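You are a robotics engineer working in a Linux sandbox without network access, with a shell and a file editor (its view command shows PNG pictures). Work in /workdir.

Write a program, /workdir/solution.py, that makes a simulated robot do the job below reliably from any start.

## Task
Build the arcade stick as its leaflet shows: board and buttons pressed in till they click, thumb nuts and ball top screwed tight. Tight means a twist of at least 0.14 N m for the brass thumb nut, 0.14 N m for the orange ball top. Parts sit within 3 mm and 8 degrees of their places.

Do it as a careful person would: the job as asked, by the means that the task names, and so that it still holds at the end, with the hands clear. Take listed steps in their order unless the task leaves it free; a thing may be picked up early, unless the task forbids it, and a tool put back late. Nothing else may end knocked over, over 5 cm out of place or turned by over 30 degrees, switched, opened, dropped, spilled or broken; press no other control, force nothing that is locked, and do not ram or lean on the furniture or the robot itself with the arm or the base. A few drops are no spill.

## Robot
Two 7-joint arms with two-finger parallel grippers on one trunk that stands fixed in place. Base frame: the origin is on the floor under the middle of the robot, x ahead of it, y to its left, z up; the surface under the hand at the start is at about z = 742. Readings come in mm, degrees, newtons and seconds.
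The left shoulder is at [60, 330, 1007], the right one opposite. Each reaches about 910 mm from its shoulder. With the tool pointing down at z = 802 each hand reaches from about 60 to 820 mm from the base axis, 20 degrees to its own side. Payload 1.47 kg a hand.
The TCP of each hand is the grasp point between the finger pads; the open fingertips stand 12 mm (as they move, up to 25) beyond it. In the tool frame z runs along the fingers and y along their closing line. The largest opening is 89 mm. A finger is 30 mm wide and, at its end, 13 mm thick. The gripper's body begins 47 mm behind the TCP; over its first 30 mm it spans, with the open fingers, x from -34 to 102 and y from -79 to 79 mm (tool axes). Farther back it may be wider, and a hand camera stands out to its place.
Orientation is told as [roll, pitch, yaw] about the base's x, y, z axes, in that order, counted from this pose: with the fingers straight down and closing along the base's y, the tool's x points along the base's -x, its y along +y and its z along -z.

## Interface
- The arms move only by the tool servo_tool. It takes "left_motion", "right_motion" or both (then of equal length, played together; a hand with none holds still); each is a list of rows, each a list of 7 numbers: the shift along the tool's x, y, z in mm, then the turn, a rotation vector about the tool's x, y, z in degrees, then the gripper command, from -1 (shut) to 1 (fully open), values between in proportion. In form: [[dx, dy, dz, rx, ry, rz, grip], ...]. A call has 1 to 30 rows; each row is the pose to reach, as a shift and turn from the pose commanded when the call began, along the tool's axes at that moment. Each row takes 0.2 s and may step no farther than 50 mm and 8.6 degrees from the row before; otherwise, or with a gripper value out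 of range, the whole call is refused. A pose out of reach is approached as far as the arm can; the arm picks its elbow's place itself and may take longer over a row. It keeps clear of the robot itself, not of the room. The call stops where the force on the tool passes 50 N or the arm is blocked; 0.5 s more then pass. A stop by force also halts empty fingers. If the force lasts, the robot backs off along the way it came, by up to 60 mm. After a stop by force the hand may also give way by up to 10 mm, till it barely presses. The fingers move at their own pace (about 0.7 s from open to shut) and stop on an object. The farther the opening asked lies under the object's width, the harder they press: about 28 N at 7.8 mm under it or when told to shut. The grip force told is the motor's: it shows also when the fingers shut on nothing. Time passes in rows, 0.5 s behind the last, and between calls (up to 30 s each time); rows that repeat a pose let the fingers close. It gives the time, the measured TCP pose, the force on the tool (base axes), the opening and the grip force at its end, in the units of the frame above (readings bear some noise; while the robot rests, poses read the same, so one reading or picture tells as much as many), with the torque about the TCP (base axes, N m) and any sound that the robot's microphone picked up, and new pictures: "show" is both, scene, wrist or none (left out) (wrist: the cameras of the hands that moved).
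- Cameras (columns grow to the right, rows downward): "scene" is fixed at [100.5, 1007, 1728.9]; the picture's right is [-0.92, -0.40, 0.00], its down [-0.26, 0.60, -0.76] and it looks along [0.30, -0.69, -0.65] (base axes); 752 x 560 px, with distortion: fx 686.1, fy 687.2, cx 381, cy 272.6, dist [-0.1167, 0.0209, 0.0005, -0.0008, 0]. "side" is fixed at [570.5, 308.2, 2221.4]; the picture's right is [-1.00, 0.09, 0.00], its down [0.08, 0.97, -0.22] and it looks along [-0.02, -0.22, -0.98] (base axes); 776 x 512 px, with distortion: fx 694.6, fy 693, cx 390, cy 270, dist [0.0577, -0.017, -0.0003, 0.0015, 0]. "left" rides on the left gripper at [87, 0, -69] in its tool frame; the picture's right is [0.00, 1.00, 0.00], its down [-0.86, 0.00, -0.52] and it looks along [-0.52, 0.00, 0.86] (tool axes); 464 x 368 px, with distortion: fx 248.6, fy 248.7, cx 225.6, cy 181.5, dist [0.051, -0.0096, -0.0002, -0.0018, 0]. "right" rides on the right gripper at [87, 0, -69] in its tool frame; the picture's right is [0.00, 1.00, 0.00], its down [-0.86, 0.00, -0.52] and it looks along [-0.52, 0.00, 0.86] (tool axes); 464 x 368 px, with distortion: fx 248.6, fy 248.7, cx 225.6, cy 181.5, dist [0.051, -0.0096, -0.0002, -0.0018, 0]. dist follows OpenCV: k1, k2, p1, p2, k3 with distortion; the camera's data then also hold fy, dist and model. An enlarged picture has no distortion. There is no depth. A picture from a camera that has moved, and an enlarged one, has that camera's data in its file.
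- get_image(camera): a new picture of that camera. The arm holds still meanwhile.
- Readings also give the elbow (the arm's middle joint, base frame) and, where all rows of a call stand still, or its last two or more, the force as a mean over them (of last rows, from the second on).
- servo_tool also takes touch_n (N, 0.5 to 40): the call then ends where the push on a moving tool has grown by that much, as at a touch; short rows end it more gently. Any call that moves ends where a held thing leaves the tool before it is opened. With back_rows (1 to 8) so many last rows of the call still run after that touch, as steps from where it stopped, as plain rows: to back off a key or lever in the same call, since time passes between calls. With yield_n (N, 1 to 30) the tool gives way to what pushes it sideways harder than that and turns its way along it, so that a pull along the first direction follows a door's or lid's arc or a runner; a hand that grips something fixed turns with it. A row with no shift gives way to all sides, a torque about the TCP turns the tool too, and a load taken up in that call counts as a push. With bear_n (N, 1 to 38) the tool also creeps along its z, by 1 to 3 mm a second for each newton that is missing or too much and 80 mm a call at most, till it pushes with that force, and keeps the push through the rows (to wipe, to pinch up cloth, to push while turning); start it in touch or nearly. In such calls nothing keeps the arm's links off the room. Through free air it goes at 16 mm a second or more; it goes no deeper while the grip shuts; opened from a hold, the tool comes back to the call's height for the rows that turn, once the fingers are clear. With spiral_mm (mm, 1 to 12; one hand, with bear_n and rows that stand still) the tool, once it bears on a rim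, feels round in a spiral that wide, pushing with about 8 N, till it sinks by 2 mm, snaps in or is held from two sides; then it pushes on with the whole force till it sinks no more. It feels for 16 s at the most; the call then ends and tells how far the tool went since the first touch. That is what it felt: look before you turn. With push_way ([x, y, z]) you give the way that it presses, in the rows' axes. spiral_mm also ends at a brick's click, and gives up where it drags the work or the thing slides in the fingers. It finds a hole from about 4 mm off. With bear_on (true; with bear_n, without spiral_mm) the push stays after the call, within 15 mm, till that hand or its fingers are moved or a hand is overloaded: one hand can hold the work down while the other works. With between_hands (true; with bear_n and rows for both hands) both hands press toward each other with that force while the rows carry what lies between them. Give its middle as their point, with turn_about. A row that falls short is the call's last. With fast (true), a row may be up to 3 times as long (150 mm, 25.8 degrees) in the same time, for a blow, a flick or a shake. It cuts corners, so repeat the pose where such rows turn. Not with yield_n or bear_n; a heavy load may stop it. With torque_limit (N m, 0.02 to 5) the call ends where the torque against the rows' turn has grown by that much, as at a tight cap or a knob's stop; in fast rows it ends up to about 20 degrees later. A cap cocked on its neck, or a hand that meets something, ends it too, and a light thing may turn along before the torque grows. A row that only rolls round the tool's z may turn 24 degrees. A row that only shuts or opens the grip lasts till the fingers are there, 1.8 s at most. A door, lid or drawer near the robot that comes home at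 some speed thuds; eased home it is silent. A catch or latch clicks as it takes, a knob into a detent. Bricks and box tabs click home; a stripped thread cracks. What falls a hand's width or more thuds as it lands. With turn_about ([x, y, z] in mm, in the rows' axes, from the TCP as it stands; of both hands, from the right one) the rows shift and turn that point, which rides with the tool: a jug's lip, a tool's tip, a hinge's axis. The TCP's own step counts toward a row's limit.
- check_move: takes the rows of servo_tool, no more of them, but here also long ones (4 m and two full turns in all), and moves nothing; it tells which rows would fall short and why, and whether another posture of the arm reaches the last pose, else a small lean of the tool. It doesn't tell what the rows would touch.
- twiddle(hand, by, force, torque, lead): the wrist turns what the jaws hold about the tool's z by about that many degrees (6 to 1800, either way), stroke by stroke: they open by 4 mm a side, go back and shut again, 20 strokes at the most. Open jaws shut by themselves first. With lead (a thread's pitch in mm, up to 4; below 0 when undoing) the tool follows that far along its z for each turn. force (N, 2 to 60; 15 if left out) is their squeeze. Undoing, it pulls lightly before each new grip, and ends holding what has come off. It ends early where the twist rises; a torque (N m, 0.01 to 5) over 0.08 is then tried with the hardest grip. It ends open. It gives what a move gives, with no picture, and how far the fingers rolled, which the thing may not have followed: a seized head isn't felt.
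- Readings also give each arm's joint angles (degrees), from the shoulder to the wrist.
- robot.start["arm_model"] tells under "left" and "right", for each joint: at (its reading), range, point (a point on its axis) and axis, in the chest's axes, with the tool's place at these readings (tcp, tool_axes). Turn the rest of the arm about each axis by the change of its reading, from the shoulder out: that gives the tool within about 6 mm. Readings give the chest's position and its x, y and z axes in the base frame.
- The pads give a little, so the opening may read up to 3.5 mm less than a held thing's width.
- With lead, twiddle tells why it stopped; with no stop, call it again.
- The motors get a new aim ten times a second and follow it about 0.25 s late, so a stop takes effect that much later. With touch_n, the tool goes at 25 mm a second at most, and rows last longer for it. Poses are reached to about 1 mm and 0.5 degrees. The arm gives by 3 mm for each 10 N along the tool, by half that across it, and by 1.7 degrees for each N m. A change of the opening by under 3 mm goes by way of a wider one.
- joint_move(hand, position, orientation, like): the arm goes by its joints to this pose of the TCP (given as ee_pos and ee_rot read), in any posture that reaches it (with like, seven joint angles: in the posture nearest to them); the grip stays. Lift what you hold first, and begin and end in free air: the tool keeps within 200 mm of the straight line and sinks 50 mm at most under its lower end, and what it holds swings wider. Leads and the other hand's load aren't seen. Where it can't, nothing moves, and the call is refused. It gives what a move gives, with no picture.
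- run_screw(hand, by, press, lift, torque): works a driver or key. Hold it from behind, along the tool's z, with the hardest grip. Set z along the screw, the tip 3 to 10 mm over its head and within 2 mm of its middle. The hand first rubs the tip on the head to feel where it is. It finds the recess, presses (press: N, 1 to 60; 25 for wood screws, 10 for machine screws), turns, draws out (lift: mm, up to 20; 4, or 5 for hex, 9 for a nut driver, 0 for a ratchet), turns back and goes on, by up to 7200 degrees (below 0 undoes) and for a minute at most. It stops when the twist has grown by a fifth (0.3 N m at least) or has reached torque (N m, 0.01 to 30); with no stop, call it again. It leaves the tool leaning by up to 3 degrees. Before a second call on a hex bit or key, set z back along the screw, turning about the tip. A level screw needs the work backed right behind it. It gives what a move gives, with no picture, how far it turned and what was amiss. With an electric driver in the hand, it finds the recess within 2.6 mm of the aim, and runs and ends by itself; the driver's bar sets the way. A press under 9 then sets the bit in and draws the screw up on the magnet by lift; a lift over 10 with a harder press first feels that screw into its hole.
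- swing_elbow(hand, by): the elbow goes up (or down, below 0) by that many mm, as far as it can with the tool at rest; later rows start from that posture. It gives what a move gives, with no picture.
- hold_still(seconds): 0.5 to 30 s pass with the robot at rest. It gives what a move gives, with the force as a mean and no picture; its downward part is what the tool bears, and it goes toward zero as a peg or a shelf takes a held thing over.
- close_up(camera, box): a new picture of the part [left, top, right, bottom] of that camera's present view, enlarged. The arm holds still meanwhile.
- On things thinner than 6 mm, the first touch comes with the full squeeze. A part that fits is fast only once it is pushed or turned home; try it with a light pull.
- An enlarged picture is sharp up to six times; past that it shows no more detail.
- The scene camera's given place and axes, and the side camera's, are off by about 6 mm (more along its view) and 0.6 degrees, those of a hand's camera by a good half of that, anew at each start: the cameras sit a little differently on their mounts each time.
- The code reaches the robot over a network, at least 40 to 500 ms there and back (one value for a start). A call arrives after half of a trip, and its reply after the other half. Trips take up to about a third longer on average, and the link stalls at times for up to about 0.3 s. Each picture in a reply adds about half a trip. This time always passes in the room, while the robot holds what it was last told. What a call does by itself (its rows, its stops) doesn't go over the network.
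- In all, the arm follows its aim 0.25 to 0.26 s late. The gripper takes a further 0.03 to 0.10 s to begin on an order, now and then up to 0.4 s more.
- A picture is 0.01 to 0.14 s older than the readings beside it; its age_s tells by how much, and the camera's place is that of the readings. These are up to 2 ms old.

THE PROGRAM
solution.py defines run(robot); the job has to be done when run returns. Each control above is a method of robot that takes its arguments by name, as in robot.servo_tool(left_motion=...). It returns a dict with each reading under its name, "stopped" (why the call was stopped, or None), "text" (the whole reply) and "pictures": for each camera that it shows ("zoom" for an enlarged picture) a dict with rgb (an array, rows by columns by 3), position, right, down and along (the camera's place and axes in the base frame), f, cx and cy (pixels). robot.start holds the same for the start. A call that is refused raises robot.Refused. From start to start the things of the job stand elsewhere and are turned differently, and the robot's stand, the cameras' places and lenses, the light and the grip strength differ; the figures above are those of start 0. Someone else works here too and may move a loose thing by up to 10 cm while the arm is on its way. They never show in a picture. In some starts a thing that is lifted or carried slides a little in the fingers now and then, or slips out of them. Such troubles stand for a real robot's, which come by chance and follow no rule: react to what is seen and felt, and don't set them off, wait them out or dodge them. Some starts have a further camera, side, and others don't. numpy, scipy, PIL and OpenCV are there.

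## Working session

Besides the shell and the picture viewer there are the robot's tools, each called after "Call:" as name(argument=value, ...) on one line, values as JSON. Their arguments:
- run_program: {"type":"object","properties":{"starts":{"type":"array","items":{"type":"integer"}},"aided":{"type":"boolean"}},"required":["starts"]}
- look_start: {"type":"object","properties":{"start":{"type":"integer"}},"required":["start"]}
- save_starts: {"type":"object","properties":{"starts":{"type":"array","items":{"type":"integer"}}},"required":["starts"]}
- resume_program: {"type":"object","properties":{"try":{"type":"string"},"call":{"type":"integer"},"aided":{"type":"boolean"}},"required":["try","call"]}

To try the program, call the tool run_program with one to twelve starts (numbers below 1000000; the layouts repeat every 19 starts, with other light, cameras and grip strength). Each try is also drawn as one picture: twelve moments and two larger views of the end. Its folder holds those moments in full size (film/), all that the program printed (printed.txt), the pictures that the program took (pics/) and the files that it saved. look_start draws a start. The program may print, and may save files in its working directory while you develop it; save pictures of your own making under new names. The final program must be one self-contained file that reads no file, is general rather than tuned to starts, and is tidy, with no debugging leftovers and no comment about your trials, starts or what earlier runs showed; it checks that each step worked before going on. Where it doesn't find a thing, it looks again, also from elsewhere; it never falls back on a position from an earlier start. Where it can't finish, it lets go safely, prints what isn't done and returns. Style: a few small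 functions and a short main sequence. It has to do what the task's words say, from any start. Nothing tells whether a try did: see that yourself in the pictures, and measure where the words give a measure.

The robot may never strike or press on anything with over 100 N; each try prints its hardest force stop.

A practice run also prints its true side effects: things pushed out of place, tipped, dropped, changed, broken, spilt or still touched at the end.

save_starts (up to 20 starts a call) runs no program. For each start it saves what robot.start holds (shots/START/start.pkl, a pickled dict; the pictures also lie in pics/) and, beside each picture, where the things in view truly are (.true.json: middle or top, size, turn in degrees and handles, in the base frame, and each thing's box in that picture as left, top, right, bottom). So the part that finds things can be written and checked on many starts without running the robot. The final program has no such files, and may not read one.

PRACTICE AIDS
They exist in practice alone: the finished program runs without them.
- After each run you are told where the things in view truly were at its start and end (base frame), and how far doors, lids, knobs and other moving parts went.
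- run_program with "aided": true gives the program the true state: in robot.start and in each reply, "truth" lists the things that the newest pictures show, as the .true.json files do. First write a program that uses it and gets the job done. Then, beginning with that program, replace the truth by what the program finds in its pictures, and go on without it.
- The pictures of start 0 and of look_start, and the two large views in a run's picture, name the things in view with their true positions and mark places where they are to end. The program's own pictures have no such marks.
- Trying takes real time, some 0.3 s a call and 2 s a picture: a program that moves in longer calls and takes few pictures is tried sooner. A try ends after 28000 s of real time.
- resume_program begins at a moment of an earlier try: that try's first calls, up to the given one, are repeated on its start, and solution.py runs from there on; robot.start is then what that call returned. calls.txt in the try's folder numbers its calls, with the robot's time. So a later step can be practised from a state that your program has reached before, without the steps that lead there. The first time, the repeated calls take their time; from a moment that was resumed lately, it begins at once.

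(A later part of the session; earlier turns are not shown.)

```bash
cd /workdir && cat src/a_geometry.py src/b_kit.py
```

```text
import re
from collections import Counter
from contextlib import suppress
from dataclasses import dataclass
from functools import cached_property
from itertools import combinations, product

import cv2
import numpy as np
from scipy.optimize import least_squares
from scipy.spatial.transform import Rotation

UP = np.array([0.0, 0.0, 1.0])
CAMERA, WRIST = (87, 0, -69), (0, 0, -247)      # in the tool's frame
inv = np.linalg.inv
norm = np.linalg.norm


# ---------------------------------------------------------------- geometry

def unit(v):
    return np.asarray(v, float) / norm(v)


def wrap(angle, period=360.0):
    return (angle + period / 2) % period - period / 2


def frame(origin=(0, 0, 0), turn=(0, 0, 0)):
    """A pose as a 4 x 4 matrix, from its origin and a rotation vector in degrees."""
    pose = np.eye(4)
    pose[:3, :3], pose[:3, 3] = Rotation.from_rotvec(np.array(turn, float), degrees=True).as_matrix(), origin
    return pose


def upright(origin, yaw=0.0):
    return frame(origin, yaw * UP)


def turn_of(pose):
    return Rotation.from_matrix(pose[:3, :3]).as_rotvec(degrees=True)


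def yaw_of(pose):
    return np.degrees(np.arctan2(pose[1, 0], pose[0, 0]))


def heading_of(tool):
    return np.degrees(np.arctan2(-tool[0, 1], tool[1, 1]))


def tilt_of(pose):
    return np.degrees(np.arccos(np.clip(pose[2, 2], -1, 1)))


def carry(pose, points):
    return np.asarray(points, float) @ pose[:3, :3].T + pose[:3, 3]


def nudged(pose, shift=(0, 0, 0), turn=(0, 0, 0)):
    """The pose shifted and turned about its own origin, both along the base's axes."""
    return frame(pose[:3, 3] + shift, turn) @ frame(turn=turn_of(pose))


def raised(pose, height):
    return nudged(pose, height * UP)


def centred(pose, point, place):
    """The pose shifted so that its own point comes to the place."""
    return nudged(pose, place - carry(pose, point))


def glide(start, poses, step):
    """Poses in small steps that lead through the given ones."""
    path = []
    for last, pose in zip([start, *poses], poses):
        shift, turn = (pose - last)[:3, 3], turn_of(pose @ inv(last))
        count = int(max(norm(shift) / step, norm(turn) / 8.2)) + 1
        path += [nudged(last, share * shift, share * turn) for share in np.arange(1, count + 1) / count]
    return path


def tool_pose(tcp, yaw=0.0, pitch=0.0, roll=0.0):
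    turn = Rotation.from_euler("xyz", [roll, pitch, yaw], degrees=True).as_rotvec(degrees=True)
    return frame(tcp, turn) @ frame(turn=(0, 180, 0))


def fingertip(opening):
    """How far the fingertips stand beyond the TCP."""
    return np.sqrt(55 ** 2 - (opening / 2 - 8.9) ** 2) - 30.0


# Edges are rows of a point and the edge's direction there.

def circle(centre, radius, count=24):
    a = (np.arange(count) + 0.5) * 2 * np.pi / count
    return np.c_[np.asarray(centre) + radius * np.c_[np.cos(a), np.sin(a), 0 * a], -np.sin(a), np.cos(a), 0 * a]


def line(start, end, step):
    way = np.subtract(end, start)
    count = max(1, int(norm(way) / step))
    return np.c_[start + np.outer((np.arange(count) + 0.5) / count, way), np.tile(unit(way), (count, 1))]


def polyline(corners, z, step):
    return np.vstack([line((*a, z), (*b, z), step) for a, b in zip(corners, corners[1:])])


def rectangle(x, y, width, depth, z, step):
    signs = [(-1, -1), (1, -1), (1, 1), (-1, 1), (-1, -1)]
    return polyline([(x + a * width / 2, y + b * depth / 2) for a, b in signs], z, step)


def placed(pose, edges):
    return np.c_[carry(pose, edges[:, :3]), edges[:, 3:] @ pose[:3, :3].T]


class Shape:
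    """Cylinders (x, y, radius, bottom, top), boxes (x, y, width, depth, bottom, top), spheres and drawn edges."""

    def __init__(self, cylinders=(), boxes=(), spheres=(), marks=(), step=2.0):
        self.cylinders, self.boxes, self.spheres, self.step = cylinders, boxes, spheres, step
        self.fixed = list(marks)
        for x, y, radius, *levels in cylinders:
            self.fixed += [circle((x, y, z), radius, max(10, int(6.3 * radius / step))) for z in levels]
        for *plan, bottom, top in boxes:
            self.fixed += [rectangle(*plan, z, step) for z in (bottom, top)]

    def contains(self, points, margin=0.0):
        x, y, z = np.moveaxis(points, -1, 0)
        inside = np.zeros(x.shape, bool)
        for cx, cy, radius, bottom, top in self.cylinders:
            inside |= (np.hypot(x - cx, y - cy) < radius + margin) & (z > bottom - margin) & (z < top + margin)
        for cx, cy, width, depth, bottom, top in self.boxes:
            inside |= ((abs(x - cx) < width / 2 + margin) & (abs(y - cy) < depth / 2 + margin)
                       & (z > bottom - margin) & (z < top + margin))
        for height, radius in self.spheres:
            inside |= np.hypot(np.hypot(x, y), z - height) < radius + margin
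        return inside

    def hides(self, points, eye, depths=np.geomspace(0.4, 90, 36)):
        way = (eye - points) / norm(eye - points, axis=1, keepdims=True)
        return self.contains(points[:, None] + way[:, None] * depths[:, None], -0.1).any(1)

    def outline(self, eye):
        """The edges that are seen from the eye."""
        edges = list(self.fixed)
        for x, y, radius, bottom, top in self.cylinders:
            bearing = np.arctan2(eye[1] - y, eye[0] - x)
            spread = np.arccos(radius / max(radius, np.hypot(eye[0] - x, eye[1] - y)))
            for a in (bearing - spread, bearing + spread):
                at = (x + radius * np.cos(a), y + radius * np.sin(a))
                edges.append(line((*at, bottom), (*at, top), self.step))
        for height, radius in self.spheres:
            way = eye - height * UP
            share = radius / norm(way)
            facing = frame(height * UP, Rotation.align_vectors([way], [UP])[0].as_rotvec(degrees=True))
            edges.append(placed(facing, circle((0, 0, radius * share), radius * np.sqrt(1 - share ** 2), 60)))
        edges = np.vstack(edges)
        return edges[~self.hides(edges[:, :3], eye)]

    def hull(self, pose):
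        """Points that span the shape."""
        return carry(pose, np.vstack([*self.fixed, self.outline(carry(inv(pose), pose[:3, 3] + 900 * UP))])[:, :3])


# ---------------------------------------------------------------- the kit, in mm above each part's underside

TABLE = 742.0
TRAY, STAND, RIM, LID = 8.0, 20.0, 50.0, 53.0
HOLES = {"red": [(-10, 5), (-10, -33)], "yellow": [(26, 19), (26, -19)], "green": [(62, 19), (62, -19)],
         "blue": [(98, 13), (98, -25)], "white": [(-30, 58), (6, 58)]}
STUDS = [(-118, 68), (-118, -68), (118, 68), (118, -68)]
SHAFT, POSTS = (-80, -4), (40, 8)
STRIPE = np.array([(-130, -48.8), (-44.1, -48.8), (-23.3, -64.8), (130, -64.8)])
STRIPE_SIDE = np.array([(0, 4.2), (2.6, 4.2), (2.6, 4.2), (0, 4.2)])
SIGNS = [(a, b) for a in (-1, 1) for b in (-1, 1)]
ANY_TURN = range(0, 360, 15)

# Hue in degrees, saturation and brightness, each from and to.
COLOURS = {"red": [-15, 10, 0.45, 1, 30, 999], "orange": [10, 35, 0.55, 1, 30, 999],
           "yellow": [36, 66, 0.25, 1, 30, 999], "green": [110, 170, 0.35, 1, 30, 999],
           "blue": [205, 240, 0.45, 1, 30, 999], "white": [-99, 360, 0, 0.14, 90, 999],
           "black": [-99, 360, 0, 1, 0, 105], "mat": [170, 206, 0.12, 0.45, 50, 999],
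           "wood": [25, 62, 0.22, 0.62, 70, 999], "stripe": [8, 30, 0.22, 1, 130, 999],
           "brass": [34, 70, 0.1, 0.9, 40, 999]}


@dataclass(eq=False)
class Part:
    name: str
    shape: Shape
    height: float
    radius: float
    spots: dict = None             # for each of its colours, points that show it
    period: float = 0.0            # the turn after which it looks the same; 0 for round parts
    levels: tuple = (0.0, TRAY)    # heights above the bench at which it may stand
    tumbles: bool = False
    match: float = 0.4             # the least share of its edges that a close picture must show
    grips: tuple = ()              # the closing line's turn, and the part's width along it
    band: float = 0.0              # the height at which the pads take it
    bite: float = 0.0              # how far the fingertips reach past that
    turns: tuple = ANY_TURN        # in which it fits its place
    depths: tuple = ()             # heights above its place at which it meets it, is caught, and is let go
    crown: float = 0.0             # the height at which it is pressed till it clicks
    lead: float = 0.0              # of its thread

    @property
    def middle(self):
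        return self.height / 2 * UP


def button(colour, bore):
    shape = Shape(cylinders=[(0, 0, bore - 0.45, 1, 25), (0, 0, bore + 1.6, 25, 27.5), (0, 0, bore - 2.6, 27.5, 31.7)])
    return Part(colour + " button", shape, 32, bore + 1.6, {colour: circle(24 * UP, bore - 7, 8)}, tumbles=True,
                match=0.5, grips=[(0, 2 * bore + 3.2)], band=26, bite=6, depths=(24.5, 22.5, 14.5), crown=32.8)


CASE = Part("case", Shape(
    cylinders=[(POSTS[0] + 26 * a, POSTS[1] + 14 * b, 3.9, 8, 14) for a, b in SIGNS],
    boxes=[(128.5 * s, 0, 3, 160, 0, RIM) for s in (-1, 1)] + [(0, 78.5 * s, 260, 3, 0, RIM) for s in (-1, 1)]
    + [(*stud, 18, 18, 8, RIM) for stud in STUDS] + [(SHAFT[0] + 30 * s, SHAFT[1], 3.2, 63, 8, 18) for s in (-1, 1)]
    + [(SHAFT[0], SHAFT[1] + 30 * s, 63, 3.2, 8, 18) for s in (-1, 1)], step=4),
    66, 150, {"black": rectangle(*SHAFT, 60, 60, 13, 15)}, period=360, levels=(0,))
CASE_ROOM = Shape(boxes=[(0, 0, 260, 160, 0, 120)])
PANEL = Part("top panel", Shape(
    marks=[circle((*hole, 3), 12 if colour == "white" else 15) for colour in HOLES for hole in HOLES[colour]]
    + [circle((*stud, 3), 3, 8) for stud in STUDS] + [circle((*SHAFT, 3), 12), circle((*SHAFT, 3), 29, 60)]
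    + [polyline(STRIPE + s * STRIPE_SIDE, 3, 3) for s in (-1, 1)] + [rectangle(0, 0, 260, 160, 3, 8)]),
    3, 150, {"stripe": polyline(STRIPE, 3, 10)}, period=360,
    levels=(STAND, RIM, RIM + 14, 0), bite=3, turns=[0], depths=(24, 3, -1))
LEVER = Part("lever unit", Shape(
    cylinders=[(0, 0, 4.4, 42, 72), (0, 0, 3, 72, 81)], boxes=[(0, 0, 55.2, 55.2, 0, 21), (0, 0, 55.8, 55.8, 41, 42)],
    marks=[circle((21 * a, 21 * b, 42), 2.5, 12) for a, b in SIGNS], step=3),
    82, 40, {}, period=90, tumbles=True, grips=[(0, 56)], band=41, bite=16, turns=[0, 180], depths=(11, 3, -2))
BOARD = Part("board", Shape(
    boxes=[(0, 0, 62, 37.6, 0, 1.6), (0, -15.2, 52, 6, 1.6, 8.6), (0, 14, 12.5, 9.4, 1.6, 9.1)],
    marks=[circle((26 * s, 14, 1.6), 2, 12) for s in (-1, 1)]),
    9, 36, {"green": rectangle(0, 3, 48, 12, 1.6, 8)}, period=360, levels=(STAND, TRAY, 0),
    grips=[(0, 37.6), (90, 62), (180, 37.6), (270, 62)], band=1, bite=4, turns=[0], depths=(6, 3, -2), crown=2)
NUT = Part("thumb nut", Shape(
    cylinders=[(0, 0, 6.5, 0, 3), (0, 0, 10.75, 3, 12)], marks=[circle(12 * UP, 2.8, 16), circle(0 * UP, 3.6, 16)],
    step=1.2), 12, 11, {"brass": circle(9 * UP, 6, 8)}, tumbles=True, match=0.6, grips=[(0, 21.5)], band=8.5,
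    bite=5, depths=(13, 8, 3), lead=0.8)
BUTTONS = {colour: button(colour, 12 if colour == "white" else 15) for colour in HOLES}
SLEEVE = Part("sleeve", Shape(
    cylinders=[(0, 0, 6.25, 0, 29.4)], marks=[circle(z * UP, 4.75) for z in (0, 29.4)], step=1.5),
    29.4, 6.25, {"orange": line(2 * UP, 22 * UP, 3)}, tumbles=True, grips=[(0, 12.5)], band=20, bite=7,
    depths=(40, 20, 2))
WASHER = Part("dust washer", Shape(cylinders=[(0, 0, 18.9, 0, 2)], marks=[circle(z * UP, 7) for z in (0, 2)]),
              2, 19, {"black": circle(UP, 13, 12)}, levels=(STAND, TRAY, 0), grips=[(0, 37.8)], band=1, bite=3,
              depths=(36, 15, 3))
BALL = Part("ball top", Shape(spheres=[(16.0, 17.4)]), 33.4, 17.4, {"orange": circle(16 * UP, 10, 8)},
            grips=[(0, 34.8)], band=16, bite=8, depths=(9, 6, 2), lead=1.0)

# The leaflet's steps: each part and its place in the case's frame.
STEPS = [(LEVER, (*SHAFT, 7)), (BOARD, (*POSTS, 13.5)), (PANEL, (0, 0, RIM)), *[(NUT, (*stud, LID)) for stud in STUDS],
         *[(BUTTONS[colour], (*hole, 28.5)) for colour in HOLES for hole in HOLES[colour]],
         (SLEEVE, (*SHAFT, 49)), (WASHER, (*SHAFT, LID)), (BALL, (*SHAFT, 80.3))]
CROSSWISE = [upright((20, 0, RIM), turn) for turn in (-90, 90)]


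def resting(part, levels, tilts):
    """Poses over the origin in which the part may rest."""
    poses = []
    for tilt in tilts:
        period = 360 if tilt % 180 else part.period
        for yaw in np.arange(0, period, min(30, 350 / part.radius)) if period else [0]:
            pose = centred(upright(0 * UP, yaw) @ frame(turn=(tilt, 0, 0)), part.middle, part.middle)
            lowest = part.shape.hull(pose)[:, 2].min() if tilt else 0
            poses += [raised(pose, level - lowest) for level in levels]
    return poses
```

```bash
cd /workdir && cat src/c_pictures.py src/d_bench.py
```

```text
# ---------------------------------------------------------------- pictures

def white_balance(rgb):
    """Gains for red, green and blue that give the bench's mat the same colour in each camera."""
    pixels = rgb.reshape(-1, 3).astype(float)
    red, green, blue = pixels.T + 8
    mat = pixels[(blue > 1.04 * red) & (blue < 1.6 * red) & (green > 1.06 * red) & (green > 90)]
    gains = (146, 172, 183) / np.median(mat, axis=0) if len(mat) else np.ones(3)
    return np.float32(gains / gains.min())


def edge_images(image):
    """For four directions, how strong an edge the image has along it, up to 255."""
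    dx, dy = cv2.Sobel(image, cv2.CV_32F, 1, 0), cv2.Sobel(image, cv2.CV_32F, 0, 1)
    across = np.sqrt([cv2.transform(d * d, np.ones((1, 3))) for d in (dy, 0.7 * (dy - dx), dx, 0.7 * (dy + dx))])
    return np.clip((across - 0.6 * across[[2, 3, 0, 1]]) * 2.8, 0, 255)


def direction_of(x, y):
    return np.int32(np.round(np.degrees(np.arctan2(y, x)) / 45) % 4)


class View:
    """An undistorted picture from a hand's camera."""

    def __init__(self, picture, arm):
        self.rgb, self.f = np.uint8(picture["rgb"]), picture["f"]
        self.centre = np.array([picture["cx"], picture["cy"]]) - 0.5
        self.arm, self.tool, self.opening = arm, arm.pose, arm.opening

    @property
    def camera(self):
        return self.tool @ self.arm.mount

    @property
    def eye(self):
        return self.camera[:3, 3]

    def project(self, points):
        local = carry(inv(self.camera), points)
        return self.centre + self.f * local[..., :2] / np.maximum(local[..., 2:], 1)

    def sample(self, image, points):
        return cv2.remap(image, np.float32(self.project(points[None, :, :3])), None, cv2.INTER_NEAREST)[0]

    @cached_property
    def clear(self):
        """1 where the picture isn't hidden by the fingers."""
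        mask, tip = np.zeros(self.rgb.shape[:2], np.uint8), fingertip(self.opening)
        mask[3:-3, 3:-3] = 1
        for side in (-1, 1):
            for near, far, back, front in [(-1, 7, 40, -1), (-1, 15, 40, 8), (-6, 30, 90, 34)]:
                corners = [(x, side * (self.opening / 2 + y), tip - z)
                           for x in (-16, 16) for y in (near, far) for z in (back, front)]
                cv2.fillConvexPoly(mask, cv2.convexHull(np.int32(self.project(carry(self.tool, corners)))), 0)
        return mask

    def coloured(self, colour):
        """255 where the picture has the colour."""
        hsv = cv2.cvtColor(cv2.GaussianBlur(np.minimum(self.rgb * self.arm.gains, 255), None, 0.7), cv2.COLOR_RGB2HSV)
        hsv[..., 0] -= 360 * (hsv[..., 0] > 300)
        return cv2.inRange(hsv, *np.reshape(COLOURS[colour], (3, 2)).T.astype(float))

    def outline(self, shape, pose, floor=0.0):
        """The shape's edges above the floor that this picture shows, in the shape's own frame."""
        edges = shape.outline(carry(inv(pose), self.eye))
        points = carry(pose, edges[:, :3])
        return edges[(self.sample(self.clear, points) > 0) & (points[:, 2] > floor)]

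    def support(self, edges, shifts, blur):
        """How well the picture shows the edges after each shift, seen with the blur in mm."""
        zoom = min(1, norm(edges[:, :3].mean(0) - self.eye) / self.f / blur)
        strength = edge_images(cv2.resize(self.rgb, None, fx=zoom, fy=zoom, interpolation=cv2.INTER_AREA))
        at, middle = self.project(edges[:, :3]), edges[:, :3].mean(0)
        ways = direction_of(*(self.project(edges[:, :3] + edges[:, 3:]) - at).T)
        pixels = np.float32((at + (self.project(middle + shifts) - self.project(middle))[:, None] + 0.5) * zoom - 0.5)
        return sum(cv2.remap(strength[way], pixels[:, ways == way], None, cv2.INTER_LINEAR).sum(1) for way in set(ways)) / len(ways)

    def find_edges(self, edges, reach):
        """For each edge point: the nearest sharp change of colour across it, within the reach in mm.

        Gives its pixel, the normal, whether there is one, and the pixels in a mm."""
        scale = self.f / norm(edges[:, :3].mean(0) - self.eye)
        reach, at = max(2, round(reach * scale)), self.project(edges[:, :3])
        along = self.project(edges[:, :3] + 0.1 * edges[:, 3:]) - at
        along /= norm(along, axis=1, keepdims=True) + 1e-9
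        normal, steps = along[:, ::-1] * [1, -1], np.arange(-reach - 1, reach + 1.01, 0.5)
        grid, image = at[:, None] + steps[:, None] * normal[:, None], np.float32(self.rgb)
        lines = [cv2.remap(image, np.float32(grid + side * along[:, None]), None, cv2.INTER_LINEAR,
                           borderMode=cv2.BORDER_REPLICATE) for side in (-1, 0, 1)]
        profile = sum(lines) / 3
        slope, steps = norm(profile[:, 2:] - profile[:, :-2], axis=2), steps[1:-1]
        slope = np.sqrt(np.maximum(0, slope ** 2 - (0.7 * norm(lines[2] - lines[0], axis=2)[:, 1:-1]) ** 2))
        best = (np.sqrt(slope) * np.exp(-0.4 * (steps / reach) ** 2))[:, 1:-1].argmax(1) + 1
        before, peak, after = (slope[np.arange(len(best)), best + k] for k in (-1, 0, 1))
        offset = steps[best] + 0.25 * np.clip((before - after) / np.minimum(before - 2 * peak + after, -1e-6), -2, 2)
        good = (peak > 5) & (peak >= before) & (peak >= after)
        return at + offset[:, None] * normal, normal, good, np.full(len(at), scale)


def fit_step(model, x, reach, stiffness):
    """Moves x so that the edges of model(x), a list of (view, edges), come onto the pictures' edges."""
    found = [view.find_edges(edges, reach) for view, edges in model(x)]
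    pixels, normal, good, scale = map(np.concatenate, zip(*found))

    def misses(x):
        return ((np.vstack([view.project(edges[:, :3]) for view, edges in model(x)]) - pixels) * normal).sum(1)

    miss = misses(x)
    slope = np.array([misses(x + 0.01 * e) - miss for e in np.eye(len(x))]).T / 0.01
    step, spring, reach = 0 * x, np.diag(stiffness), np.maximum(2, reach * scale)
    for width in np.geomspace(reach, np.maximum(0.5, reach / 5), 6):
        weighted = slope.T * good / (1 + ((miss + slope @ step) / width) ** 2)
        step = -np.linalg.solve(weighted @ slope + spring, weighted @ miss + spring @ x)
    return x + step, np.mean(good & (abs(miss + slope @ step) < np.maximum(1.2, 0.4 * scale)))


LEVEL = np.array([0.3, 0.3, 1e6, 1e6, 1e6, 0.3])
FREE = np.array([0.3, 0.3, 0.3, 0.05, 0.05, 0.05])


def best_shift(views, part, guess, floor, reach=8):
    """The guess shifted to where the views show most of the part's edges, and a score for that."""
    steps = np.linspace(-reach, reach, 19)
    shifts, score = np.array(list(product(steps, steps, steps if len(views) > 1 else [0]))), np.zeros(1)
    for view in views:
        edges = placed(guess, view.outline(part.shape, guess, floor))
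        if len(edges):
            score = score + view.support(edges[::len(edges) // 120 + 1], shifts, reach / 10)
    return nudged(guess, shifts[score.argmax()] * score.any()), score.max()


def fit_pose(views, part, guess, stiffness, reach=1.5, floor=0.0):
    """The pose near the guess at which the part matches the views, and the share of its edges that match."""
    def pose_at(x):
        return centred(nudged(guess, turn=x[3:]), part.middle, carry(guess, part.middle) + x[:3])

    x, quality = np.zeros(6), 0.0
    for reach in np.geomspace(reach, 0.7, 6):
        seen = [(view, view.outline(part.shape, pose_at(x), floor)) for view in views]
        seen = [(view, edges) for view, edges in seen if len(edges) > 10]
        if not seen:
            return guess, 0.0
        x, quality = fit_step(lambda x: [(view, placed(pose_at(x), edges)) for view, edges in seen], x, reach, stiffness)
    return pose_at(x), quality


def track(view, part, guess, stiffness=LEVEL):
    return fit_pose([view], part, best_shift([view], part, guess, 0)[0], stiffness)


def best_fit(views, part, guesses, floor):
    """The best fit from the likeliest of the guesses. Only an upright part can reach below the floor."""
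    fits, starts = [], sorted((best_shift(views, part, pose, floor) for pose in guesses), key=lambda start: -start[1])
    for (start, _), reach in product(starts[:4], (1.5, 4)):
        pose, quality = fit_pose(views, part, start, FREE, reach, floor)
        possible = tilt_of(pose) < 45 or part.shape.hull(pose)[:, 2].min() > floor - 3
        fits.append((pose, quality * possible * (1 if tilt_of(pose) < 8 else 0.95)))
    return max(fits, key=lambda fit: fit[1])


def identify(views, part, guess, floor):
    """The part's pose near the guess, however it lies, and the share of its edges that match."""
    def in_place(poses):
        return [centred(pose, part.middle, carry(guess, part.middle)) for pose in poses]

    twins = [guess @ frame(turn=(180, 0, 0))] if part.tumbles else [guess @ frame(turn=180 * UP)] if part is BOARD else []
    pose, quality = best_fit(views, part, in_place([guess, *twins]), floor)
    if part.tumbles and quality < part.match + 0.12:
        pose, quality = best_fit(views, part, in_place([pose, *resting(part, [0], (0, 40, 90, 180))]), floor)
    if tilt_of(pose) < 8:
        pose = centred(upright(0 * UP, yaw_of(pose)), part.middle, carry(pose, part.middle))
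        pose[2, 3] = next((TABLE + z for z in part.levels if abs(TABLE + z - pose[2, 3]) < 2), pose[2, 3])
        pose = fit_pose(views, part, pose, LEVEL, 1, floor)[0]
    for colour, spots in part.spots.items():
        share = np.mean([view.sample(view.coloured(colour), placed(pose, spots)) for view in views]) / 255
        quality *= min(1, share / 0.25)
    return pose, quality


def fit_mount(views, panel, spots):
    """Fits a camera's place on its hand to views of spots on the panel. Gives the panel's pose, and the match."""
    arm, mount = views[0].arm, views[0].arm.mount
    shown = [view.project(carry(best_shift([view], PANEL, panel, 0, 24)[0], spot)) for view, spot in zip(views, spots)]

    def pose_at(x):
        arm.mount = mount @ frame(x[3:6], x[6:])
        return nudged(panel, (*x[:2], 0), x[2] * UP)

    def misses(x):
        points = carry(pose_at(x), spots)
        offsets = [(view.project(point) - pixel) * 80 / view.f for view, point, pixel in zip(views, points, shown)]
        return np.r_[np.ravel(offsets), x / (30, 30, 1, 12, 12, 12, 0.3, 0.3, 0.3)]

    x = least_squares(misses, np.zeros(9), loss="soft_l1").x
    for reach in (6, 5, 4, 3, 2, 1.5, 1, 0.5, 0.3):
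        pose = pose_at(x)
        seen = [(view, view.outline(PANEL.shape, pose)) for view in views]
        x, quality = fit_step(lambda x: [(view, placed(pose_at(x), edges)) for view, edges in seen if len(edges)],
                              x, reach, np.r_[[0.1] * 6, [10] * 3])
    return pose_at(x * (quality > 0.6)), quality


# ---------------------------------------------------------------- the map of the bench

CELL, BORDER = 2.0, 80
GRID = np.stack(np.mgrid[160:900:CELL, -640:580:CELL, TABLE:TABLE + 1], -1)[:, :, 0]
ROWS, COLUMNS = SIZE = GRID.shape[:2]


def cell_of(points):
    cells = np.round((np.asarray(points)[..., :2] - GRID[0, 0, :2]) / CELL).astype(int)
    return tuple(np.moveaxis(np.clip(cells, 0, np.subtract(SIZE, 1)), -1, 0))


@dataclass(eq=False)
class Match:
    """A place where a part may be."""
    part: Part
    pose: np.ndarray
    score: float

    @cached_property
    def middle(self):
        return carry(self.pose, self.part.middle)

    def is_near(self, point, distance=14):
        return norm((self.middle - point)[:2]) < distance


class Scan:
    """Views of the bench that overlap. What they agree on at some level is at that level."""

    def __init__(self, views):
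        self.views, self.layers = views, {}
        self.steepness = [np.uint8(255 * ((view.eye[2] - TABLE) / norm(GRID - view.eye, axis=2)) ** 3) for view in views]

    def slices(self, images, z):
        """The images as they fall on the level z, each with a mask of the cells that it shows."""
        corners = np.float32([(-20, -20), (-20, 20), (20, -20), (20, 20)])
        for view, image in zip(self.views, images):
            cells = corners + np.float32(cell_of(view.eye)[::-1])
            pixels = view.project(np.c_[GRID[0, 0, :2] + CELL * cells[:, ::-1], [TABLE + z] * 4])
            warp = cv2.getPerspectiveTransform(np.float32(pixels), cells)
            yield [np.float32(cv2.warpPerspective(layer, warp, SIZE[::-1])) for layer in (image, view.clear)]

    def layer(self, colour, z):
        """In what share of the views each cell has the colour or, without one, an edge in each of four directions."""
        if (colour, z) not in self.layers:
            total, count, images = 0, 30, [view.coloured(colour) if colour else view.rgb for view in self.views]
            for (image, seen), weight in zip(self.slices(images, z), self.steepness):
                if not colour:
                    image, seen = edge_images(image), cv2.erode(seen, None)
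                total, count = total + seen * weight * image, count + seen * weight
            self.layers[colour, z] = [np.pad(share, BORDER) for share in np.uint8(total / count).reshape(-1, *SIZE)]
        return self.layers[colour, z]

    def support(self, edges, colour=None):
        """How well the views show the edges, or the colour along them, when they are shifted to each cell."""
        total = np.zeros(SIZE, np.uint16)
        ways = direction_of(edges[:, 4], edges[:, 3]) * (not colour)
        for row, column, level, way in np.int32(np.c_[np.round(edges[:, :3] / (CELL, CELL, 4)), ways]):
            total += self.layer(colour, 4 * level)[way][BORDER + row:, BORDER + column:][:ROWS, :COLUMNS]
        return total / np.float32(255 * len(edges))

    def search(self, part, poses, count):
        """The best matches of the part in any of the poses, with their scores."""
        best, which, found = np.zeros(SIZE, np.float32), np.zeros(SIZE, int), []
        for k, pose in enumerate(poses):
            edges = placed(pose, part.shape.outline(carry(inv(pose), 500 * UP)))
            edges = edges[abs(edges[:, 5]) < 0.8]
            score = self.support(edges[::len(edges) // 80 + 1]) * (1 if tilt_of(pose) < 1 else 0.8)
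            for colour, spots in part.spots.items():
                score *= self.support(placed(pose, spots), colour)
            which[score > best], best = k, np.maximum(best, score)
        for _ in range(count):
            cell = np.unravel_index(best.argmax(), SIZE)
            found.append((nudged(poses[which[cell]], GRID[cell]), best[cell]))
            best[norm(GRID - GRID[cell], axis=2) < part.radius + 12] = 0
        return found

    def heights(self):
        """Over each cell, the lowest level through which the bare mat or the tray is seen."""
        heights = np.full(SIZE, 300, np.float32)
        mat, wood = ([cv2.morphologyEx(view.coloured(colour), cv2.MORPH_OPEN, np.ones((size, size))) for view in self.views]
                     for colour, size in [("mat", 3), ("wood", 7)])
        for z in (230, 180, 140, 110, 90, 70, 55, 42, 32, 24, 16, TRAY, 0):
            bare = map(np.maximum, mat, wood) if z else mat
            heights[sum(seen * image for image, seen in self.slices(bare, z)) > 400] = z
        before_edge = np.cumsum(heights < 30, axis=0) == 0
        return np.where(before_edge & (GRID[..., 0] < 330), heights.clip(max=30), heights)


def footprint(part, pose, margin):
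    mask = np.ones(SIZE, np.uint8)
    cv2.fillConvexPoly(mask, cv2.convexHull(np.int32(cell_of(part.shape.hull(pose))[::-1]).T.copy()), 0)
    return CELL * cv2.distanceTransform(mask, cv2.DIST_L2, 5) <= margin


def hand_points(opening):
    """Points on the outside of the fingers, the gripper, its camera and the wrist, in the tool's frame."""
    tip, y = fingertip(opening), opening / 2
    half = [(x, y + out, tip - back) for x in np.arange(-15, 16, 5) for out, back in [(0, 0), (6, 0), (13, 10), (28, 34)]]
    half += [(x, y, -47) for x in (-34, 0, 34) for y in (0, 40, 79)] + [(x, 25, -47) for x in (70, 102)]
    half += [(x, y, z) for x, y in [(-50, 0), (-35, 35), (0, 50), (35, 35)] for z in (-120, -180, -240)]
    return np.vstack([half, np.multiply(half, (1, -1, 1))])


@dataclass
class Bench:
    """How high things stand over each cell of the bench."""
    heights: np.ndarray

    def stamp(self, part, pose):
        self.heights[footprint(part, pose, 4)] = pose[2, 3] - TABLE + part.height

    def clear(self, part, pose):
        cells, level = footprint(part, pose, 6), part.shape.hull(pose)[:, 2].min() - TABLE
        self.heights[cells] = np.minimum(self.heights[cells], max(0, round(level) - 6))

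    def bareness(self, point, radius):
        """The share of a circle round the point on which nothing stands."""
        return np.mean(self.heights[cell_of(circle(point, radius))] <= 16)

    def crowding(self, tools, opening, target):
        """For each pose of the tool, how much of what stands on the bench would be in its way or hide the target."""
        openings = np.broadcast_to(opening, len(tools))
        points = np.array([carry(tool, hand_points(width)) for tool, width in zip(tools, openings)])
        sight = np.array([np.linspace(target, carry(tool, CAMERA), 28)[3:] for tool in tools])
        cost = 6.0 * (TABLE + self.heights[cell_of(sight)] > sight[..., 2]).sum(1)
        for size, weight in [(3, 1.0), (9, 0.15)]:
            tops = cv2.dilate(self.heights, np.ones((size, size)))[cell_of(points)]
            cost += weight * np.clip(TABLE + tops + size - points[..., 2], 0, 25).sum(1, where=tops > 0)
        return cost
```

```bash
cd /workdir && cat src/e_arms.py
```

```text
# ---------------------------------------------------------------- the arms

TRAVEL = TABLE + 150       # the hands cross the bench at this height,
FRONT = 530                # and no farther out than this, since tall things stand at its back
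TWIST = 0.2


class Setback(Exception):
    """Something didn't work, and may be tried again."""


class NotThere(Setback):
    """A close look didn't show the part."""


class Rig:
    """The robot, with its latest readings and whether it has heard a part click home."""

    def __init__(self, robot):
        self.robot, self.reply, self.clicked = robot, robot.start, False

    def call(self, control, **arguments):
        self.reply = self.ask(control, **arguments)
        return self.reply

    def ask(self, control, **arguments):
        try:
            reply = getattr(self.robot, control)(**arguments)
        except self.robot.Refused as refusal:
            raise Setback(f"{control} was refused: {refusal}")
        self.clicked |= bool(re.search("heard.*(snap|click)", reply["text"]))
        return reply


class Arm:
    def __init__(self, rig, name):
        start = rig.robot.start
        self.rig, self.name, self.side, self.grip = rig, name, 1 if name == "left" else -1, 1.0
        self.shoulder = np.add(start["chest position"], start["arm_model"][name]["point"][0])
        self.lens = lens = start["pictures"][name]
        camera = frame(lens["position"])
        camera[:3, :3] = np.array([lens["right"], lens["down"], lens["along"]]).T
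        self.mount, self.gains = inv(self.pose) @ nudged(camera), white_balance(lens["rgb"])

    def read(self, key):
        return np.array(self.rig.reply[f"{self.name}_{key}"], float)

    @property
    def pose(self):
        return tool_pose(self.read("ee_pos"), *self.read("ee_rot")[::-1])

    @property
    def opening(self):
        return float(self.read("opening"))

    @property
    def is_twisted(self):
        return any(abs(self.read("joint angles")[[0, 2, 4]]) > (120, 80, 50))

    def is_at(self, pose):
        return norm((self.pose - pose)[:3, 3]) < 6 and norm(turn_of(inv(pose) @ self.pose)) < 3

    # Planning

    def bearing(self, point):
        x, y, _ = point - self.shoulder
        return np.degrees(np.arctan2(y, x))

    def winding(self, tool):
        """How far the wrist is wound in this pose, from 0 to 360 degrees. It can't turn through 0."""
        return self.side * (heading_of(tool) - self.bearing(carry(tool, WRIST))) % 360

    def wound(self, tcp, winding):
        return tool_pose(tcp, self.bearing(tcp) + self.side * winding)

    def strain(self, tool):
        """A cost that grows as the pose, or the one over it, nears the arm's limits."""
        wrist = carry(tool, WRIST) + max(0, TRAVEL - tool[2, 3]) * UP - self.shoulder
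        along, winding = wrist @ tool[:3, 2], self.winding(tool)
        stretch = np.hypot(np.sqrt(wrist @ wrist - along ** 2) - 76, along)
        beyond = np.array([(stretch - 600) / 35, (55 - winding) / 25, (winding - 270) / 42,
                           (280 - norm(wrist[:2])) / 100, (190 - wrist[0]) / 80]).clip(0)
        return np.inf if beyond.max() > 1.6 else 20 * beyond @ beyond + abs(winding - 100) / 40

    def route(self, start, goal):
        """Up, back to the front of the bench, across the way round that the wrist allows, out and down."""
        tops = [raised(pose, max(0, TRAVEL - pose[2, 3])) for pose in (start, goal)]
        ends = [nudged(top, (min(0, FRONT - top[0, 3]), 0, 0)) for top in tops]
        windings = [self.winding(start), self.winding(goal)]
        if np.allclose(start, self.pose):
            joint = 180 + self.read("joint angles")[6]
            windings[0] = joint + wrap(windings[0] - joint)
        turn = self.side * (windings[1] - windings[0]) + self.bearing(carry(goal, WRIST)) - self.bearing(carry(start, WRIST))
        lean = turn_of(inv(nudged(start, turn=turn * UP)) @ goal)
        across = [nudged(ends[0], share * (ends[1] - ends[0])[:3, 3], share * turn * UP) @ frame(turn=share * lean)
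                  for share in (0, 1 / 3, 2 / 3, 1)]
        return [tops[0], *across, tops[1], goal]

    def motion(self, poses):
        """The poses as rows, with turns that run on past half a circle."""
        rows, turn, back = [], 0, inv(self.pose)
        for pose in poses:
            short = turn_of(back @ pose)
            turn = min(short, short * (1 - 360 / (norm(short) + 1e-9)), key=lambda way: norm(way - turn))
            rows.append(np.r_[(back @ pose)[:3, 3], turn, self.grip].tolist())
        return {self.name + "_motion": rows}

    def can_visit(self, *goals):
        poses = sum((self.route(a, b) for a, b in zip([self.pose, *goals], goals)), [])
        return "every row is in reach" in self.rig.ask("check_move", **self.motion(poses))["text"]

    # Moving

    def play(self, poses, **options):
        return self.rig.call("servo_tool", **self.motion(poses), **options)["stopped"]

    def move(self, *poses, step=45.0, **options):
        """Moves through the poses; gives the reason if it was stopped."""
        while poses:
            path = glide(self.pose, poses, step)
            path, poses = path[:20], path[20:]
            stopped = self.play(path if poses else path + path[-1:], **options)
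            if stopped:
                return stopped

    def travel(self, goal, **options):
        *across, goal = self.route(self.pose, goal)
        stopped = self.move(*across, *glide(across[-1], [goal], 20), **options)
        stopped = stopped or (not self.is_at(goal) and self.move(goal, touch_n=10))
        if stopped or not self.is_at(goal):
            raise Setback(f"the {self.name} hand didn't get there: {stopped or 'out of reach'}")

    def park(self):
        """Goes out of the way, in an unwound posture."""
        pose = self.wound(self.shoulder + (290, self.side * 190, 0), 70)
        if not self.is_at(pose):
            self.move(*self.route(self.pose, pose))
        if not self.is_at(pose) or self.is_twisted:
            self.move(raised(self.pose, pose[2, 3] - self.pose[2, 3]))
            self.rig.call("joint_move", hand=self.name, position=pose[:3, 3].tolist(),
                          orientation=[0, 0, wrap(heading_of(pose))], like=[-30 + 10 * self.side, -25, 0, 135, 0, 70, -110])

    def settle(self, pose, tolerance):
        """Comes down onto the pose in short steps, each of which takes out some of the last one's sideways error."""
        for k in range(4, -1, -1):
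            aim = nudged(pose, 0.6 * k * UP + (k < 4) * 0.3 * (self.pose - pose)[:3, 3] * (1, 1, 0))
            if self.move(aim, step=12, touch_n=8) or norm((self.pose - pose)[:2, 3]) < tolerance:
                break

    def lower(self, pose, force):
        """Goes straight down to the pose's height, or till it touches; gives how far above that it ends."""
        self.move(raised(self.pose, pose[2, 3] - self.pose[2, 3]), step=3, touch_n=force)
        return self.pose[2, 3] - pose[2, 3]

    def bear(self, force, **options):
        self.play([self.pose] * 6, bear_n=force, **options)

    def feel_in(self, pose, slack):
        """Lowers what it holds to the pose, feeling round if it catches; tells whether it came within the slack."""
        if all(self.lower(pose, force) > slack and self.opening > 3 for force in (5, 12)):
            self.bear(8, spiral_mm=3, push_way=(-UP @ self.pose[:3, :3]).tolist())
        return self.pose[2, 3] - pose[2, 3] <= slack

    # The fingers

    def set_opening(self, width):
        self.grip = float(np.clip(2 * width / 88.8 - 1, -1, 1))

    def work_fingers(self, width):
        self.set_opening(width)
        self.play([self.pose])

    def let_go(self):
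        self.work_fingers(self.opening + 10)
        self.move(raised(self.pose, 25), step=8)

    def twiddle(self, by, **options):
        """Turns what is in the jaws; tells whether the twist rose as high as it should."""
        text = self.rig.call("twiddle", hand=self.name, by=by, **options)["text"]
        slipped = re.search(r"strokes slip, at about ([\d.]*\d) N m", text)
        return "rose to the torque" in text or bool(slipped) and float(slipped[1]) > 0.9 * TWIST

    def tighten(self, lead):
        """Screws down what is in the jaws; tells whether it came tight twice running."""
        options = dict(force=20, lead=lead, torque=TWIST)
        return any(self.twiddle(1440, **options) and self.twiddle(180, **options) for _ in range(3))

    # The camera

    def facing(self, point, distance, yaw, pitch=0.0):
        """The tool's pose from which its camera has the point in the middle of the picture."""
        return centred(tool_pose(point, yaw, pitch), carry(self.mount, distance * UP), point)

    def look(self, point=None, radius=np.inf):
        """A picture of the whole view, or of the given radius round the point."""
        lens, size = self.lens, np.array(self.lens["rgb"].shape[1::-1])
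        local = UP if point is None else carry(inv(self.pose @ self.mount), point)
        flat = local[:2] / local[2]
        middle = (lens["f"] * flat * (1 + lens["dist"][0] * flat @ flat) + [lens["cx"], lens["cy"]]) / size
        half = np.clip(lens["f"] * radius / local[2] / size[1], 1 / 12, 1 / 2)
        middle = np.clip(middle, half, 1 - half)
        box = np.round(np.r_[(middle - half) * size, (middle + half) * size]).astype(int).tolist()
        return View(self.rig.ask("close_up", camera=self.name, box=box)["pictures"]["zoom"], self)

    def look_at(self, part, pose):
        return self.look(carry(pose, part.middle), max(part.radius, part.height / 2) + 14)

    def calibrate(self, panel):
        """Looks at the panel from many sides to learn how the camera sits on the hand; gives the panel's pose."""
        views, spots = [], [(0, 0, 3)] * 2 + [(-50, -15, 3)] * 3 + [(20, -20, 3), (0, 0, 3)]
        stands = [(320, 60, 0, 130, 80), (320, 60, 0, 130, -80), (175, 60, 0, 55, 0), (250, 140, 15, 85, 0),
                  (175, 230, 0, 55, 0), (175, 230, 0, 55, 0), (300, 230, 0, 130, -60)]
        for point, (distance, winding, pitch, radius, aside) in zip(carry(panel, spots), stands):
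            bearing = self.bearing(point)
            aim = carry(upright(point, bearing), (0, aside, 0))
            self.move(*self.route(self.pose, self.facing(aim, distance, bearing + self.side * winding, pitch)))
            views.append(self.look(point, radius))
        panel, quality = fit_mount(views, panel, spots)
        if quality <= 0.6:
            raise Setback(f"the {self.name} camera doesn't see the panel where it was")
        return panel
```

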